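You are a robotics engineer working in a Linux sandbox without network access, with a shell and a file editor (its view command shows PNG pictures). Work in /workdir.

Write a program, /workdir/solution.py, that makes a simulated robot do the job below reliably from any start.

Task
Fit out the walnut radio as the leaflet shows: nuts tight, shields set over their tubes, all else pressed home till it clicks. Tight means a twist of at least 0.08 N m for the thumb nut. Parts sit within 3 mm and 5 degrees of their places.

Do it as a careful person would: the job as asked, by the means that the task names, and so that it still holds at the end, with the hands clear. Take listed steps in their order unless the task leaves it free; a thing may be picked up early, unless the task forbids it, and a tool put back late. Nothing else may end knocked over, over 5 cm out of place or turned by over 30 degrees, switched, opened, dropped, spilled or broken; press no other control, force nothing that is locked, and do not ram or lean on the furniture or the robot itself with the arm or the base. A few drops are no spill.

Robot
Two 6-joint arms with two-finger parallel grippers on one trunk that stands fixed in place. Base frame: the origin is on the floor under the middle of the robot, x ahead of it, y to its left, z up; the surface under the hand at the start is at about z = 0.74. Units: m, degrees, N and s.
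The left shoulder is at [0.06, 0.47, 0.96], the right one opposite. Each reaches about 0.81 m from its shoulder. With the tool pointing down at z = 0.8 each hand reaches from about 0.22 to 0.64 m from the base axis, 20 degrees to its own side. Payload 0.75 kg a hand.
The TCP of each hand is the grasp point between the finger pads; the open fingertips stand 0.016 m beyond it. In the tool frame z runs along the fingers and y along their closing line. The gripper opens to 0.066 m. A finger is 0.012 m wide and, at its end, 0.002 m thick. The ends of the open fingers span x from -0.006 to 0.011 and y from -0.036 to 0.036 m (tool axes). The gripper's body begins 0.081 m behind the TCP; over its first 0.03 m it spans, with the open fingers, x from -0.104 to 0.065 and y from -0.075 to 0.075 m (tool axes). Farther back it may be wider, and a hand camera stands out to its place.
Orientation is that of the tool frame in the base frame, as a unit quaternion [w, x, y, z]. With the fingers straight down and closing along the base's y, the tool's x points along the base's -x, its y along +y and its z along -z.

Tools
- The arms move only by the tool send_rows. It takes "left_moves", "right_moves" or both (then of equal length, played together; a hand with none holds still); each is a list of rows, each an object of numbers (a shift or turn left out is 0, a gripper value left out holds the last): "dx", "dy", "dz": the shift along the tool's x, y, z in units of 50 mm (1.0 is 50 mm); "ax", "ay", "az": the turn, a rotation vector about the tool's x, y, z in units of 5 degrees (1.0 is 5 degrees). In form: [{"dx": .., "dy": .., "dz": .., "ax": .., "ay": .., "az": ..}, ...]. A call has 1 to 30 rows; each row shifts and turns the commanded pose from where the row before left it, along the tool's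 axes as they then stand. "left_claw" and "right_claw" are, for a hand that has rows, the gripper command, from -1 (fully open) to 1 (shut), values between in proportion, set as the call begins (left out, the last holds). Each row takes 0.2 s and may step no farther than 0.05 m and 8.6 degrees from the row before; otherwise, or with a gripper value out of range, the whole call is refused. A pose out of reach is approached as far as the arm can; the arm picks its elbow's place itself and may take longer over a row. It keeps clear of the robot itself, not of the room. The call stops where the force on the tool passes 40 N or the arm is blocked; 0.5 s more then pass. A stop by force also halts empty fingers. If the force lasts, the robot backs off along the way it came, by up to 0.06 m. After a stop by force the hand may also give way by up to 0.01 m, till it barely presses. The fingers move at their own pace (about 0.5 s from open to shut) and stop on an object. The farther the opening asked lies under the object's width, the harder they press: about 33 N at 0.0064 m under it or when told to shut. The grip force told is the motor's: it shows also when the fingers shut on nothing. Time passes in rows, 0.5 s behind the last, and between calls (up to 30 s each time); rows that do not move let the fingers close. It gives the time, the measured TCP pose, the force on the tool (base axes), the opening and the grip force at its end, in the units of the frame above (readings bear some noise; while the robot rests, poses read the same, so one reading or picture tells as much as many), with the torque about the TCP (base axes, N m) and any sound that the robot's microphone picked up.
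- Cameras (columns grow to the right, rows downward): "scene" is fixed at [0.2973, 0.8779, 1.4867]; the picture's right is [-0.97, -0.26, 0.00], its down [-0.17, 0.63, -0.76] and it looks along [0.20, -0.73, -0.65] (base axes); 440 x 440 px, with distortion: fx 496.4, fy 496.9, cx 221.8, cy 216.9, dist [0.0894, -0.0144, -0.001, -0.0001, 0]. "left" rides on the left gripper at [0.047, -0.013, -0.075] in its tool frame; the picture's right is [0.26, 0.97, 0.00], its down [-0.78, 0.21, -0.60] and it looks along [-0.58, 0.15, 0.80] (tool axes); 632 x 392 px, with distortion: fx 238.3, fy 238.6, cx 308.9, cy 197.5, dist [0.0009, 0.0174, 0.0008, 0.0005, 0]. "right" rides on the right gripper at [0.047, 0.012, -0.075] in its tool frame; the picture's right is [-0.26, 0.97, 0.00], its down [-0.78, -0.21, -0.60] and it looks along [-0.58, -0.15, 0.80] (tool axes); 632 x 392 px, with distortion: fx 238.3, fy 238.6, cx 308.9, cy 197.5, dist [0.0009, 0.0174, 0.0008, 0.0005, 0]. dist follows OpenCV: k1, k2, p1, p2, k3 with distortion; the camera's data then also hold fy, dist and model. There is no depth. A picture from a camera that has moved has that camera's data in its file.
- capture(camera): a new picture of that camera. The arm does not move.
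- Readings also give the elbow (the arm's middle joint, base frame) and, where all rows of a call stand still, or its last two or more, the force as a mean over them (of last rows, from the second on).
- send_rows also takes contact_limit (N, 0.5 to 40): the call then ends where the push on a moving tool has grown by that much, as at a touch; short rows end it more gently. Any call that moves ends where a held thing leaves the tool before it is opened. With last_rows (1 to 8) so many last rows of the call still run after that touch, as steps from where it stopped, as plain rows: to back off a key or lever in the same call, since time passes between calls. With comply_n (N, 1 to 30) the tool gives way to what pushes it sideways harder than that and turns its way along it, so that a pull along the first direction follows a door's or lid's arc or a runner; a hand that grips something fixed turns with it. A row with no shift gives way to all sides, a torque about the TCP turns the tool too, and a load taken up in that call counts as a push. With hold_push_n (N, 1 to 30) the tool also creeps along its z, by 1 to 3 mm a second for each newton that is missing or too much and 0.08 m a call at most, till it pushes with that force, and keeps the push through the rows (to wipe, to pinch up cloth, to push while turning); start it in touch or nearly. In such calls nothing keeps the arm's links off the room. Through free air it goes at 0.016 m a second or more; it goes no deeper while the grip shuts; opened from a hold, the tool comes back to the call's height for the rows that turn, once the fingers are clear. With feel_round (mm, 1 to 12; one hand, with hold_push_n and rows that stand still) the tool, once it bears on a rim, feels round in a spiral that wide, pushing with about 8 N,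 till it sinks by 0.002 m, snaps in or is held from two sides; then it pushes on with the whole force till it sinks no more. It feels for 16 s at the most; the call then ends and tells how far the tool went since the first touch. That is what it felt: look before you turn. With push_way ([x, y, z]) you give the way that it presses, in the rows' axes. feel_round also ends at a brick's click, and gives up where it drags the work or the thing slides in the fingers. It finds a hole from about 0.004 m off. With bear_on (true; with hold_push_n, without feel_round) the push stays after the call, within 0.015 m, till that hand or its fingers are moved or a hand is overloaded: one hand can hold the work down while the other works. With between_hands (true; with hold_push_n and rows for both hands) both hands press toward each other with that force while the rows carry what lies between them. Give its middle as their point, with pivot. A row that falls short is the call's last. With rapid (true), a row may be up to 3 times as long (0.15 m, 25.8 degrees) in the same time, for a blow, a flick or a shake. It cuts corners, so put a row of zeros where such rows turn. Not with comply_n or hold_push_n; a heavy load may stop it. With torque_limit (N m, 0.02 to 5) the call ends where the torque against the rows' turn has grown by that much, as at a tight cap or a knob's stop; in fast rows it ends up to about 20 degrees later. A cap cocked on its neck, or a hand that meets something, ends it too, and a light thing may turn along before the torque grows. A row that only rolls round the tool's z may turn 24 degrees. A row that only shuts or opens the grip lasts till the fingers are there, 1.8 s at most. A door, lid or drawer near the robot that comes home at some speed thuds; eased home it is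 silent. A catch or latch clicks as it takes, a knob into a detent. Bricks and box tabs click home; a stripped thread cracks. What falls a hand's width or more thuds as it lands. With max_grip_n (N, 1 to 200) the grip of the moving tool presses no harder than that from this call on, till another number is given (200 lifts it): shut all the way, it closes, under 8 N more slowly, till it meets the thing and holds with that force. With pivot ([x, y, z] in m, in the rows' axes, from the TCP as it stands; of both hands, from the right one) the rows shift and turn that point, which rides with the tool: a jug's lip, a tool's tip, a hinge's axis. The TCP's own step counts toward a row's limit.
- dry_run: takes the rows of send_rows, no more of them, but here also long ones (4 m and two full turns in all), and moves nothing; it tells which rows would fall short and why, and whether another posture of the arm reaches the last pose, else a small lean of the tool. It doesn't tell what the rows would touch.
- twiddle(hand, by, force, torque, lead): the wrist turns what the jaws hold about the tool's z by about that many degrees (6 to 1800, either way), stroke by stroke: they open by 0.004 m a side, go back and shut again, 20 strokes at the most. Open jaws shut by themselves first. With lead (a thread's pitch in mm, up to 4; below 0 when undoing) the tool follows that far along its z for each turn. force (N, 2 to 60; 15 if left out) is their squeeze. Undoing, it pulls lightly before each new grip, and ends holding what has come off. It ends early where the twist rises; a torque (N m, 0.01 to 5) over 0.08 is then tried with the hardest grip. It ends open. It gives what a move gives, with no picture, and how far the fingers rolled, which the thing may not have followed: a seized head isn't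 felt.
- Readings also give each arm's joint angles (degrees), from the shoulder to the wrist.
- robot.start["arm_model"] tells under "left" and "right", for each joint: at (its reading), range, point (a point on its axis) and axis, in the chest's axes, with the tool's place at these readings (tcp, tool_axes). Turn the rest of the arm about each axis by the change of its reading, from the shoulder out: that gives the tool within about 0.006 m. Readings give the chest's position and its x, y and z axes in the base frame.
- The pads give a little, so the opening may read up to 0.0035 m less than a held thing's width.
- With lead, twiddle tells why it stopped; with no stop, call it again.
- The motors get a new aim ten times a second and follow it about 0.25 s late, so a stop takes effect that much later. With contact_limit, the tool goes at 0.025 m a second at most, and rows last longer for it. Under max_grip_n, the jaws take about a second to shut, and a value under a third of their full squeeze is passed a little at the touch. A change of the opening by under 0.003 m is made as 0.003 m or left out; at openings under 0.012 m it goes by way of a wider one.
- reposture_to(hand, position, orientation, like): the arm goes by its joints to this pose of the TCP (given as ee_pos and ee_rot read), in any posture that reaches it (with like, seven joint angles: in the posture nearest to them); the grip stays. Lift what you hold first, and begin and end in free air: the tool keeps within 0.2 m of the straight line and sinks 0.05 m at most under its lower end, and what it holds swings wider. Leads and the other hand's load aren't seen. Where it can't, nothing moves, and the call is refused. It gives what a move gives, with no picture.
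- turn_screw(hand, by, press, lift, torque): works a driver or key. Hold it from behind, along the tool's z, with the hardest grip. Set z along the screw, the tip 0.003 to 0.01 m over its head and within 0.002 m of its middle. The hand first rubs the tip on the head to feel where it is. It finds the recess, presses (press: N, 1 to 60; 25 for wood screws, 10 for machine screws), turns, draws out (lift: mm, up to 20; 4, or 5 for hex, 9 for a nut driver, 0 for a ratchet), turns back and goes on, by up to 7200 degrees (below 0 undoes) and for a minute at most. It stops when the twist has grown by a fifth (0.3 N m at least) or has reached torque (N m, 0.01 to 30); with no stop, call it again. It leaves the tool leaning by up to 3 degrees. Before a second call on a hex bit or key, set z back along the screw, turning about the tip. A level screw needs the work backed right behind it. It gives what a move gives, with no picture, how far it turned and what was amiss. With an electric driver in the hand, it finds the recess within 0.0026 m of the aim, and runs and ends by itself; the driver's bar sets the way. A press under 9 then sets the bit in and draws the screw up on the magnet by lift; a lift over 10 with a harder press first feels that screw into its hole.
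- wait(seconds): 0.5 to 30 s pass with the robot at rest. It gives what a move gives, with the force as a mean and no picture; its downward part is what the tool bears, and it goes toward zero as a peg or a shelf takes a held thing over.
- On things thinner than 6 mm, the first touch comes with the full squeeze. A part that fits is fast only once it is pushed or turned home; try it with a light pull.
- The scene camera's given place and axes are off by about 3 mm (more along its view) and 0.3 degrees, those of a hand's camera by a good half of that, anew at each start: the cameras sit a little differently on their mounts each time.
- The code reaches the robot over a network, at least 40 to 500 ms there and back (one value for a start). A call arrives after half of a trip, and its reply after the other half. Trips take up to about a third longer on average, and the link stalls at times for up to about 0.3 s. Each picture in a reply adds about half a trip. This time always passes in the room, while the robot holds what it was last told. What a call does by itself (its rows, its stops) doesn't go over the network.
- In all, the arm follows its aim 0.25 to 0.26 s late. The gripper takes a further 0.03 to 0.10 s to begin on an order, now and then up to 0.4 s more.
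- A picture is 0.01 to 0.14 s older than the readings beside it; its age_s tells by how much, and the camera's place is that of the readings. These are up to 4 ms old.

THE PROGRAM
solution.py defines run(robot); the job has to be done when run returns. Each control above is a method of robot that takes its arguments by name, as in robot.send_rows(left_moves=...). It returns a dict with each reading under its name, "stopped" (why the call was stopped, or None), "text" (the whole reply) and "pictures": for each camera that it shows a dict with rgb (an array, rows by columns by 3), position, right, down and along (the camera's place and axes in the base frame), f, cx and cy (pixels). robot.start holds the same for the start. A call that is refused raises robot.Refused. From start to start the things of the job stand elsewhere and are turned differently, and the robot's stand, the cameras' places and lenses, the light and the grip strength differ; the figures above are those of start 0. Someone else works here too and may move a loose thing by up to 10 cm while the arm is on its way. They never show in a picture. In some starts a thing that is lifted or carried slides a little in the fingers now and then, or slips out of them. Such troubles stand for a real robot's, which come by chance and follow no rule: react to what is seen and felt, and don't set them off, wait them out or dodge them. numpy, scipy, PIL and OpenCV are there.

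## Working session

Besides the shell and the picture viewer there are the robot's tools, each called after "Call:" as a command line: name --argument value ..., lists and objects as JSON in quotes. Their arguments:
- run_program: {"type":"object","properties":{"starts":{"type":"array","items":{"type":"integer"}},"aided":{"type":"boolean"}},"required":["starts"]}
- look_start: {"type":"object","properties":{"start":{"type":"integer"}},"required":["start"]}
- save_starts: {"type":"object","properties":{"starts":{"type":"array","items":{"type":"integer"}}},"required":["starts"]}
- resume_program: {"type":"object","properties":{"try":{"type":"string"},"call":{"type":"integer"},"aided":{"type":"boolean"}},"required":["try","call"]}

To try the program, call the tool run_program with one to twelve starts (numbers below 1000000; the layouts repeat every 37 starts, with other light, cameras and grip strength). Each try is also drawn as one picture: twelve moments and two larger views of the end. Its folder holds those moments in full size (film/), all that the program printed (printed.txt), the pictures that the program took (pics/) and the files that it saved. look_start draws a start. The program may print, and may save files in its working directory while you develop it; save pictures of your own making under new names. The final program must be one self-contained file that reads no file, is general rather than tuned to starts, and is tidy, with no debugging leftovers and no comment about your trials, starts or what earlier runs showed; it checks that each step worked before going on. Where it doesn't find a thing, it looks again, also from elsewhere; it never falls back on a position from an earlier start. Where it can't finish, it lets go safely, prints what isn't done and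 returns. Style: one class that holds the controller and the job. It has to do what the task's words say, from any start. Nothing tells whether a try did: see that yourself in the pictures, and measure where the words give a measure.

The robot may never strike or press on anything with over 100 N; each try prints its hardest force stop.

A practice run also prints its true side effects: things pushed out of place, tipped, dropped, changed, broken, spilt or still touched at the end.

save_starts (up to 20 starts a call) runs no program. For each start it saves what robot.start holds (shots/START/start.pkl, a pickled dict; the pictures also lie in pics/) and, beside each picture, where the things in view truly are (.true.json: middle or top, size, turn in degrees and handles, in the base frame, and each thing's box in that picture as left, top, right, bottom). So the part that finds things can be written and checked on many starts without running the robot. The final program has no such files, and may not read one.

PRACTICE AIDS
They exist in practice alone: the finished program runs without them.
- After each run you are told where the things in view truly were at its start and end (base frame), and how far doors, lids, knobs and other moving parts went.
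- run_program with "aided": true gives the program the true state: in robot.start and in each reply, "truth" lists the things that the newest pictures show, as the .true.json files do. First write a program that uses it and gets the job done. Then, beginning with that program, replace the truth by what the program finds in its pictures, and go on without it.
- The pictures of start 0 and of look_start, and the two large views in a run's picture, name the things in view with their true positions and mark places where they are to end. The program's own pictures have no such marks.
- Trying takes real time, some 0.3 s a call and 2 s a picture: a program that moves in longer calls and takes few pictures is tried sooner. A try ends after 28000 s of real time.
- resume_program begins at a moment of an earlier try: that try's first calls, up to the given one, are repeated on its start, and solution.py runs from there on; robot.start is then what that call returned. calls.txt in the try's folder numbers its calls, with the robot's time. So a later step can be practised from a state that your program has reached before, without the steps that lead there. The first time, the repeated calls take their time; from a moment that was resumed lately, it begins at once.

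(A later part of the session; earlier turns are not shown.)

```bash
cd /workdir && cmp solution.py old/final3.py && cat t43.py t44.py t45.py && ls runs/053_start65 runs/053_start65/film && ls runs/053_start65/pics | tail -5 && for d in runs/053*; do echo "$d: $(cat $d/printed.txt | tr '\n' '|')"; done
```

```text
import json,glob,cv2,numpy as np,sys,os
ims=[]
for r in sys.argv[1:]:
    fs=sorted(glob.glob(f'runs/{r}/pics/*.json'),key=lambda f:int(os.path.basename(f).split('_')[0]))
    fs=[f for f in fs if 'scene' not in f and json.load(open(f))['position'][2]>1.05]
    im=cv2.imread(fs[-1][:-4]+'png')[::-1,::-1]
    im=((im/255.)**.6*255).astype('uint8').copy(); cv2.putText(im,r+' '+os.path.basename(fs[-1]),(5,18),0,.6,(0,255,255),2); ims.append(im)
ims+=[ims[0]*0]*(len(ims)%2)
cv2.imwrite('v/a.png',np.vstack([np.hstack(ims[k:k+2]) for k in range(0,len(ims),2)]))
import json,glob,cv2,numpy as np,sys,os
import importlib.util
spec=importlib.util.spec_from_file_location('s','old/final2.py'); S=importlib.util.module_from_spec(spec); spec.loader.exec_module(S)
from scipy.spatial.transform import Rotation
r,n=sys.argv[1],int(sys.argv[2])
fs=sorted(glob.glob(f'runs/{r}/pics/*.json'),key=lambda f:int(os.path.basename(f).split('_')[0]))
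for f in fs[-n:]:
    j=json.load(open(f)); h=f[:-5].split('_')[-1]
    if h=='scene': continue
    at,by=S.CAMERA_MOUNT[h]; T=S.pose(j['position'],Rotation.from_matrix(np.array([j['right'],j['down'],j['along']]).T).as_matrix())@S.inverse(S.pose(np.array(at)*S.MM,S.turn(np.array(by)*S.DEG)))
    print(os.path.basename(f)[:-5],T[:3,3].round(4),'tilt %.0f yaw %.0f'%(np.degrees(np.arccos(-T[2,2])),np.degrees(np.arctan2(T[1,2],T[0,2]))))
import cv2,numpy as np,sys,glob
ims=[]
for a in sys.argv[2:]:
    r,k=a.split(':'); f=glob.glob(f'runs/{r}/pics/{int(k):03d}_*.png')[0]
    im=cv2.imread(f)[::-1,::-1]; im=((im/255.)**.6*255).astype('uint8').copy(); cv2.putText(im,a,(5,18),0,.6,(0,255,255),2); ims.append(im)
c=int(sys.argv[1]); ims+=[ims[0]*0]*(-len(ims)%c)
cv2.imwrite('v/a.png',np.vstack([np.hstack(ims[k:k+c]) for k in range(0,len(ims),c)]))
runs/053_start65:
calls.txt
film
film.png
pics
printed.txt
solution.py

runs/053_start65/film:
00_0s.png
01_49s.png
02_101s.png
03_182s.png
04_270s.png
05_424s.png
06_594s.png
07_919s.png
08_1078s.png
09_1262s.png
10_1558s.png
11_1805s.png
793_right.png
810_right.json
810_right.png
811_right.json
811_right.png
runs/053_start64: 
runs/053_start65: 
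runs/053_start66: 
runs/053_start67: nut: it isn't where it was seen|
runs/053_start68: 
runs/053_start69: yellow coil: it isn't where it was seen|
runs/053_start70: dial: it isn't where it was seen|
runs/053_start71: 
runs/053_start72: tube: it is out of reach|
runs/053_start73: driver: stopped in row 8 (right hand): the held thing left the tool; the commanded pose is now the measured one|
runs/053_start92: tube: it won't go into its place|
runs/053_start93: 
```

```bash
cd /workdir && python3 t43.py 053_start65 053_start67 053_start68 053_start71 053_start73 053_start92 && cp v/a.png v/b.png
```

```text
(no output)
```

View /workdir/v/b.png

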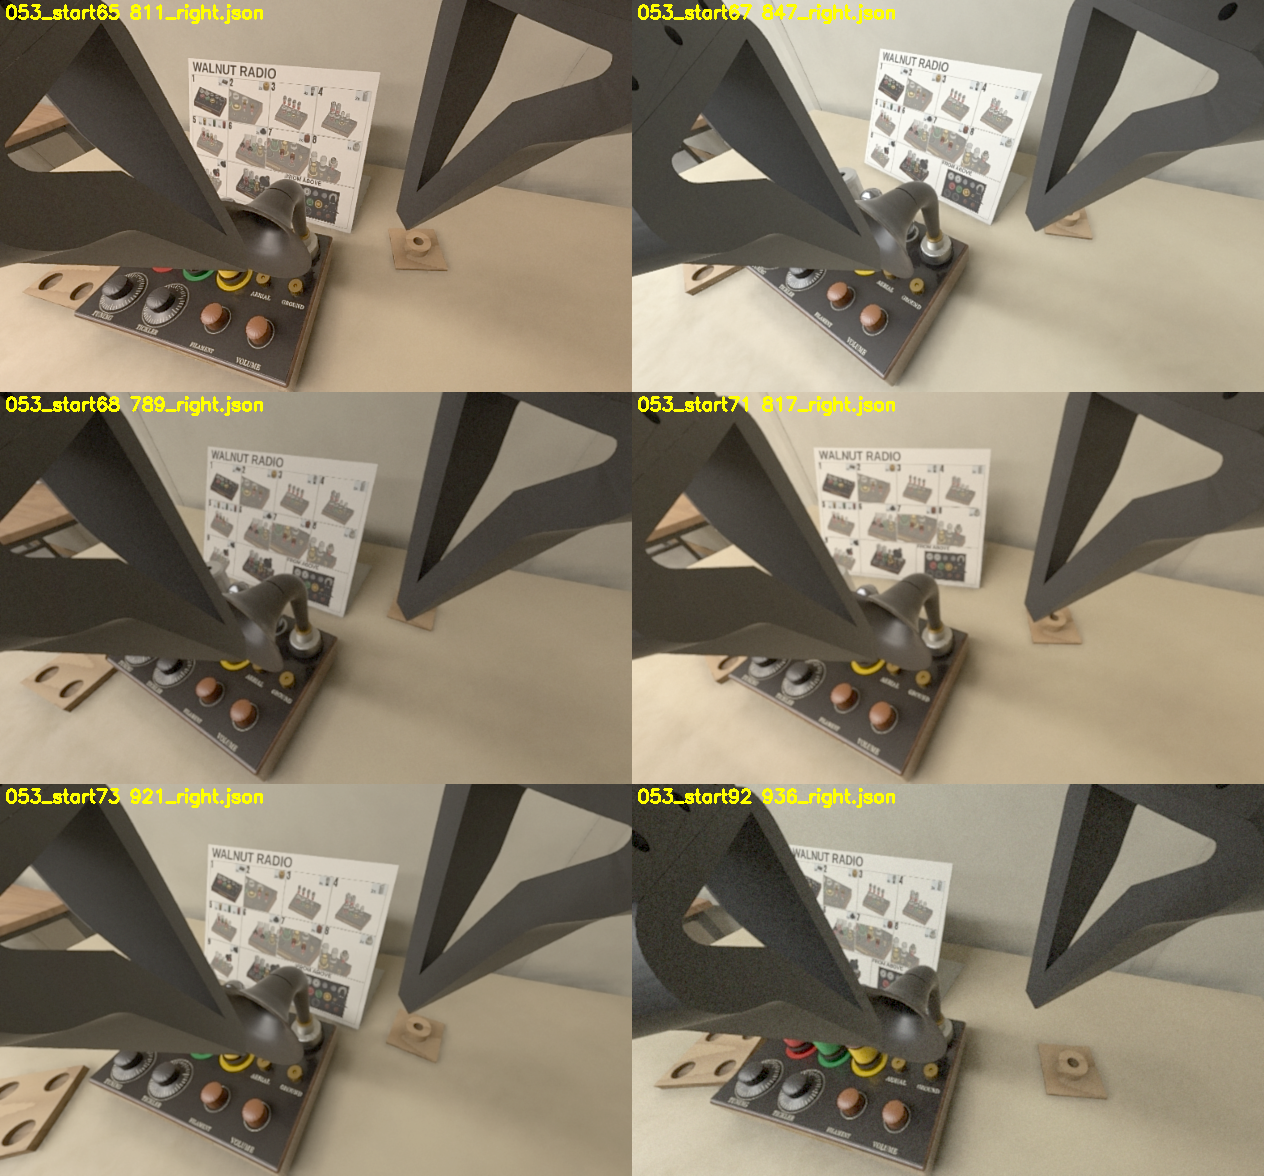

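View /workdir/runs/053_start68/film.png

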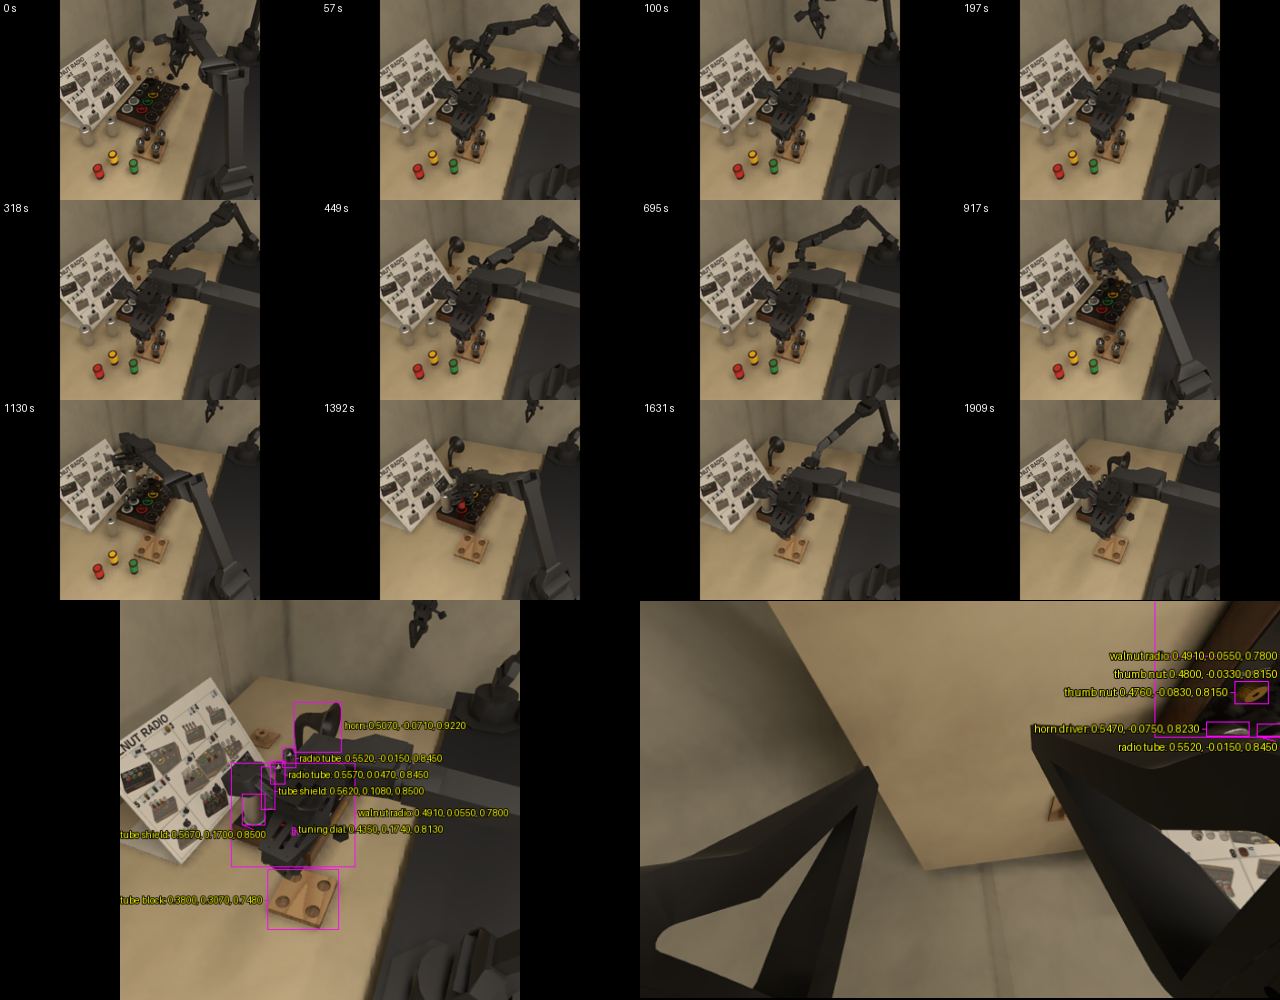

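```bash
cd /workdir && head -3 runs/053_start73/calls.txt | cut -c1-250; grep -n -i "left the tool\|thud\|snap\|click" runs/053_start73/calls.txt | cut -c1-220 | tail -30; python3 t44.py 053_start65 45; echo; python3 t44.py 053_start73 70
```

```text
1 0.8 s reposture_to
2 1.7 s reposture_to
3 5.0 s send_rows
628_right [0.4663 0.0859 0.8462] tilt 36 yaw 50
633_right [0.4665 0.0862 0.8288] tilt 36 yaw 50
641_right [0.4663 0.0832 0.8458] tilt 35 yaw 50
645_right [ 0.5741 -0.1558  0.7994] tilt 18 yaw 68
647_right [ 0.5713 -0.1545  0.7806] tilt 18 yaw 69
653_right [ 0.5688 -0.1567  0.789 ] tilt 17 yaw 72
655_right [0.4787 0.0041 0.8676] tilt 22 yaw 39
657_right [0.4807 0.0019 0.8484] tilt 21 yaw 39
659_right [0.4787 0.0052 0.8407] tilt 22 yaw 39
665_right [0.4791 0.0027 0.8251] tilt 22 yaw 39
672_right [0.4765 0.0009 0.8472] tilt 21 yaw 39
675_right [ 0.4734 -0.2708  0.8007] tilt 10 yaw 11
677_right [ 0.4701 -0.2651  0.7817] tilt 9 yaw 11
682_right [ 0.47   -0.2682  0.7995] tilt 9 yaw 9
684_right [ 0.4877 -0.0611  0.8638] tilt 10 yaw 23
686_right [ 0.4917 -0.0636  0.8487] tilt 10 yaw 22
689_right [ 0.4878 -0.0615  0.8403] tilt 10 yaw 22
694_right [ 0.4886 -0.0625  0.8225] tilt 10 yaw 22
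700_right [ 0.4868 -0.0648  0.8447] tilt 9 yaw 19
703_right [ 0.594  -0.2311  0.8171] tilt 34 yaw 52
705_right [ 0.5914 -0.2308  0.8019] tilt 34 yaw 53
710_right [ 0.5906 -0.2328  0.8123] tilt 33 yaw 53
712_right [ 0.6118 -0.0647  0.8859] tilt 36 yaw 33
714_right [ 0.614  -0.0669  0.8697] tilt 36 yaw 33
716_right [ 0.6113 -0.0665  0.8585] tilt 36 yaw 32
721_right [ 0.6106 -0.0665  0.8485] tilt 36 yaw 33
730_right [ 0.6092 -0.0674  0.8725] tilt 36 yaw 33
733_right [ 0.6731 -0.2198  0.8198] tilt 61 yaw -8
736_right [ 0.6947 -0.2247  0.811 ] tilt 62 yaw -9
741_right [ 0.7158 -0.2311  0.825 ] tilt 61 yaw -10
744_right [ 0.6076 -0.0699  0.9096] tilt 56 yaw 64
746_right [ 0.6068 -0.0704  0.8937] tilt 57 yaw 64
748_right [ 0.6068 -0.0704  0.8842] tilt 57 yaw 64
755_right [ 0.6072 -0.0691  0.8635] tilt 57 yaw 65
760_right [ 0.4832 -0.1651  1.0818] tilt 11 yaw 17
762_right [ 0.5709 -0.0502  0.9168] tilt 53 yaw -8
764_right [ 0.5904 -0.0543  0.9024] tilt 53 yaw -8
775_right [ 0.4867 -0.1668  1.0775] tilt 12 yaw 15
778_right [ 0.5736 -0.0487  0.9223] tilt 54 yaw -8
780_right [ 0.5908 -0.0519  0.9071] tilt 53 yaw -8
789_right [ 0.4847 -0.1643  1.0766] tilt 11 yaw 16
791_right [ 0.5993 -0.1145  0.891 ] tilt 57 yaw 76
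793_right [ 0.6002 -0.0937  0.8779] tilt 57 yaw 76
810_right [ 0.4854 -0.1673  1.0768] tilt 11 yaw 15
811_right [ 0.4854 -0.1673  1.0769] tilt 11 yaw 15

662_left [0.4922 0.1666 0.8559] tilt 23 yaw -36
666_right [ 0.3313 -0.188   0.7953] tilt 38 yaw 93
668_right [ 0.3281 -0.1908  0.7794] tilt 39 yaw 93
674_right [ 0.3262 -0.1914  0.7997] tilt 38 yaw 94
677_right [0.4878 0.0877 0.8707] tilt 40 yaw 49
679_right [0.4906 0.0865 0.8525] tilt 40 yaw 49
681_right [0.4884 0.0885 0.8424] tilt 39 yaw 50
685_right [0.4879 0.0877 0.8255] tilt 39 yaw 50
693_right [0.4877 0.0866 0.8439] tilt 39 yaw 49
696_right [ 0.5658 -0.1654  0.8005] tilt 25 yaw 27
698_right [ 0.5596 -0.1655  0.7811] tilt 24 yaw 27
703_right [ 0.5574 -0.1675  0.7955] tilt 24 yaw 27
705_right [0.4937 0.0036 0.8657] tilt 24 yaw 41
707_right [0.4933 0.0042 0.8465] tilt 24 yaw 42
709_right [0.4943 0.0052 0.8395] tilt 24 yaw 42
718_right [0.4937 0.0049 0.8235] tilt 24 yaw 42
725_right [0.4946 0.003  0.8499] tilt 23 yaw 42
728_right [ 0.4812 -0.2569  0.802 ] tilt 12 yaw 18
730_right [ 0.4779 -0.2539  0.7824] tilt 12 yaw 19
735_right [ 0.4776 -0.2544  0.7965] tilt 12 yaw 18
737_right [ 0.4972 -0.0592  0.8639] tilt 13 yaw 30
739_right [ 0.4974 -0.0611  0.8478] tilt 13 yaw 30
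741_right [ 0.4949 -0.0596  0.8356] tilt 12 yaw 30
749_right [ 0.4966 -0.0597  0.822 ] tilt 13 yaw 31
756_right [ 0.4946 -0.0622  0.8453] tilt 12 yaw 31
759_right [ 0.6187 -0.2092  0.8169] tilt 35 yaw 53
761_right [ 0.6158 -0.21    0.8022] tilt 34 yaw 54
772_right [ 0.4423 -0.0915  1.0211] tilt 3 yaw -38
774_right [ 0.4024 -0.546   0.9811] tilt 11 yaw -146
776_right [ 0.3606 -0.4245  0.9812] tilt 10 yaw -151
778_right [ 0.4032 -0.3038  1.0384] tilt 11 yaw -135
780_right [ 0.5223 -0.3013  1.0371] tilt 3 yaw -69
782_right [ 0.4427 -0.2384  1.0365] tilt 11 yaw -130
784_right [ 0.364  -0.1801  1.0384] tilt 8 yaw 177
787_left [0.3994 0.5396 0.9791] tilt 10 yaw 162
789_left [0.3629 0.4206 0.9808] tilt 10 yaw 169
791_left [0.4016 0.3028 1.0398] tilt 10 yaw 151
793_left [0.5211 0.3008 1.0404] tilt 1 yaw 93
795_left [0.4408 0.2397 1.0376] tilt 10 yaw 147
797_left [0.3636 0.1806 1.0372] tilt 10 yaw -168
802_right [ 0.6125 -0.2143  0.8156] tilt 34 yaw 54
804_right [ 0.6126 -0.2115  0.8004] tilt 34 yaw 54
809_right [ 0.6098 -0.2144  0.8117] tilt 33 yaw 54
811_right [ 0.6222 -0.0757  0.8846] tilt 35 yaw 32
813_right [ 0.6227 -0.0754  0.8689] tilt 35 yaw 32
815_right [ 0.6206 -0.0759  0.8582] tilt 35 yaw 32
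822_right [ 0.6217 -0.0748  0.8473] tilt 35 yaw 32
829_right [ 0.6219 -0.0751  0.8733] tilt 35 yaw 32
832_right [ 0.6888 -0.2315  0.8158] tilt 65 yaw -5
834_right [ 0.7045 -0.2362  0.8087] tilt 65 yaw -5
839_right [ 0.727  -0.2401  0.8265] tilt 65 yaw -6
842_right [ 0.6144 -0.0775  0.9139] tilt 60 yaw 65
845_right [ 0.6159 -0.0783  0.8947] tilt 60 yaw 65
847_right [ 0.6154 -0.0776  0.8859] tilt 60 yaw 65
855_right [ 0.6155 -0.0775  0.8688] tilt 60 yaw 65
860_right [ 0.4894 -0.173   1.0789] tilt 10 yaw 20
862_right [ 0.5803 -0.0605  0.9163] tilt 52 yaw -10
864_right [ 0.5971 -0.0674  0.8998] tilt 52 yaw -10
875_right [ 0.4902 -0.1727  1.0796] tilt 11 yaw 18
877_right [ 0.5799 -0.0609  0.914 ] tilt 53 yaw -10
879_right [ 0.5986 -0.0684  0.8977] tilt 52 yaw -10
888_right [ 0.4898 -0.1741  1.0801] tilt 10 yaw 18
890_right [ 0.5883 -0.0986  0.9024] tilt 49 yaw 40
893_right [ 0.5992 -0.0858  0.8887] tilt 50 yaw 40
902_right [ 0.491  -0.1732  1.0775] tilt 11 yaw 18
904_right [ 0.6029 -0.1193  0.8913] tilt 58 yaw 70
906_right [ 0.608  -0.1003  0.8786] tilt 57 yaw 71
920_right [ 0.49   -0.1722  1.0808] tilt 10 yaw 19
921_right [ 0.49   -0.1722  1.0808] tilt 10 yaw 19
```

```bash
cd /workdir && python3 t45.py 2 053_start65:730 053_start65:764 053_start73:761 053_start73:802 053_start72:$(ls runs/053_start72/pics | grep png | sed 's/_.*//' | sort -n | tail -1) 053_start92:$(ls runs/053_start92/pics | grep png | sed 's/_.*//' | sort -n | tail -22 | head -1)
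python3 - <<'P'
import numpy as np
R={64:((.524,.063,-88),(.526,.063,-87),(.557,-.06,-88)),65:((.543,.048,-86),(.545,.048,-85),(.582,-.074,-86)),66:((.496,.053,-88),(.498,.053,-87),(.531,-.071,-87)),67:((.477,.052,-95),(.476,.051,-95),(.492,-.075,-96)),68:((.491,.055,-95),(.491,.055,-95),(.507,-.071,-97)),69:((.52,.052,-96),(.519,.05,-97),(.53,-.076,-98)),70:((.563,.039,-84),(.567,.039,-82),(.61,-.08,-84)),71:((.488,.067,-89),(.489,.067,-89),(.519,-.058,-88)),72:((.485,.063,-87),(.487,.063,-86),(.522,-.059,-86)),73:((.558,.047,-91),(.561,.047,-90),(.588,-.077,-92)),92:((.551,.041,-86),(.554,.042,-85),(.591,-.08,-86)),93:((.543,.063,-95),(.545,.063,-94),(.563,-.063,-95))}
for k,(a,b,h) in R.items():
    y=np.radians(b[2]+90); d=np.array(h[:2])-b[:2]
    print(k,'radio moved %.0f mm %d deg'%(1e3*np.hypot(a[0]-b[0],a[1]-b[1]),b[2]-a[2]),'horn turn',h[2]-b[2],'horn middle in radio mm',np.round(1e3*np.array([d@[np.cos(y),np.sin(y)],d@[-np.sin(y),np.cos(y)]]),1))
P
```

```text
64 radio moved 2 mm 1 deg horn turn -1 horn middle in radio mm [  24.5 -124.5]
65 radio moved 2 mm 1 deg horn turn -1 horn middle in radio mm [  26.2 -124.8]
66 radio moved 2 mm 1 deg horn turn 0 horn middle in radio mm [  26.5 -125.6]
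67 radio moved 1 mm 0 deg horn turn -1 horn middle in radio mm [  26.9 -124.1]
68 radio moved 0 mm 0 deg horn turn -2 horn middle in radio mm [  26.9 -124.1]
69 radio moved 2 mm -1 deg horn turn -1 horn middle in radio mm [  26.3 -123.7]
70 radio moved 4 mm 2 deg horn turn -2 horn middle in radio mm [  26.  -123.8]
71 radio moved 1 mm 0 deg horn turn 1 horn middle in radio mm [  27.8 -125.5]
72 radio moved 2 mm 1 deg horn turn 0 horn middle in radio mm [  26.4 -124.1]
73 radio moved 3 mm 1 deg horn turn -2 horn middle in radio mm [  27. -124.]
92 radio moved 3 mm 1 deg horn turn -1 horn middle in radio mm [  26.2 -124.8]
93 radio moved 2 mm 1 deg horn turn -1 horn middle in radio mm [  26.7 -124.4]
```

View /workdir/v/a.png

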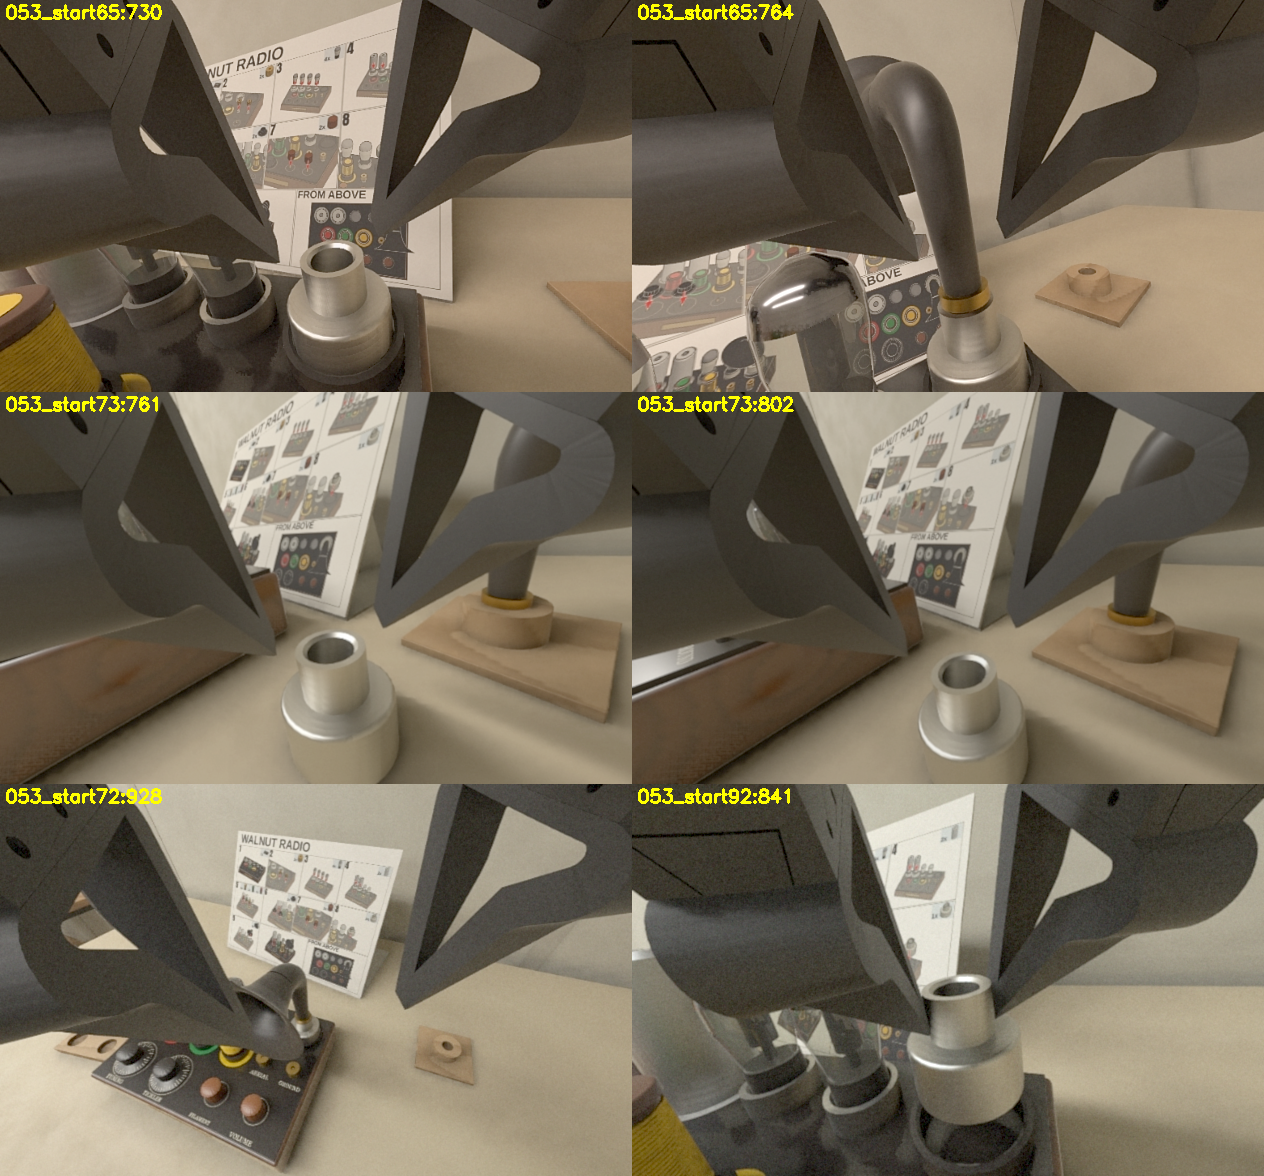

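```bash
cd /workdir && cmp solution.py runs/053_start93/solution.py && echo "same as tested" && grep -n "^class \|^import \|^from \|^def run" solution.py && grep -n -i "start [0-9]\|trial\|debug\|truth\|open(\|pickle\|imwrite\|TODO" solution.py; tail -6 solution.py; wc -l solution.py
```

```text
same as tested
7:from functools import lru_cache
8:from itertools import product
9:from types import SimpleNamespace as Record
11:import cv2
12:import numpy as np
13:from scipy.spatial.transform import Rotation
579:class RadioFitter:
1741:def run(robot):
            self.report(f"Stopped, as {trouble}. Not fitted: " + ", ".join(name for name, _ in STEPS[self.done:]))
        self.finish()


def run(robot):
    RadioFitter(robot).work()
1742 solution.py
```

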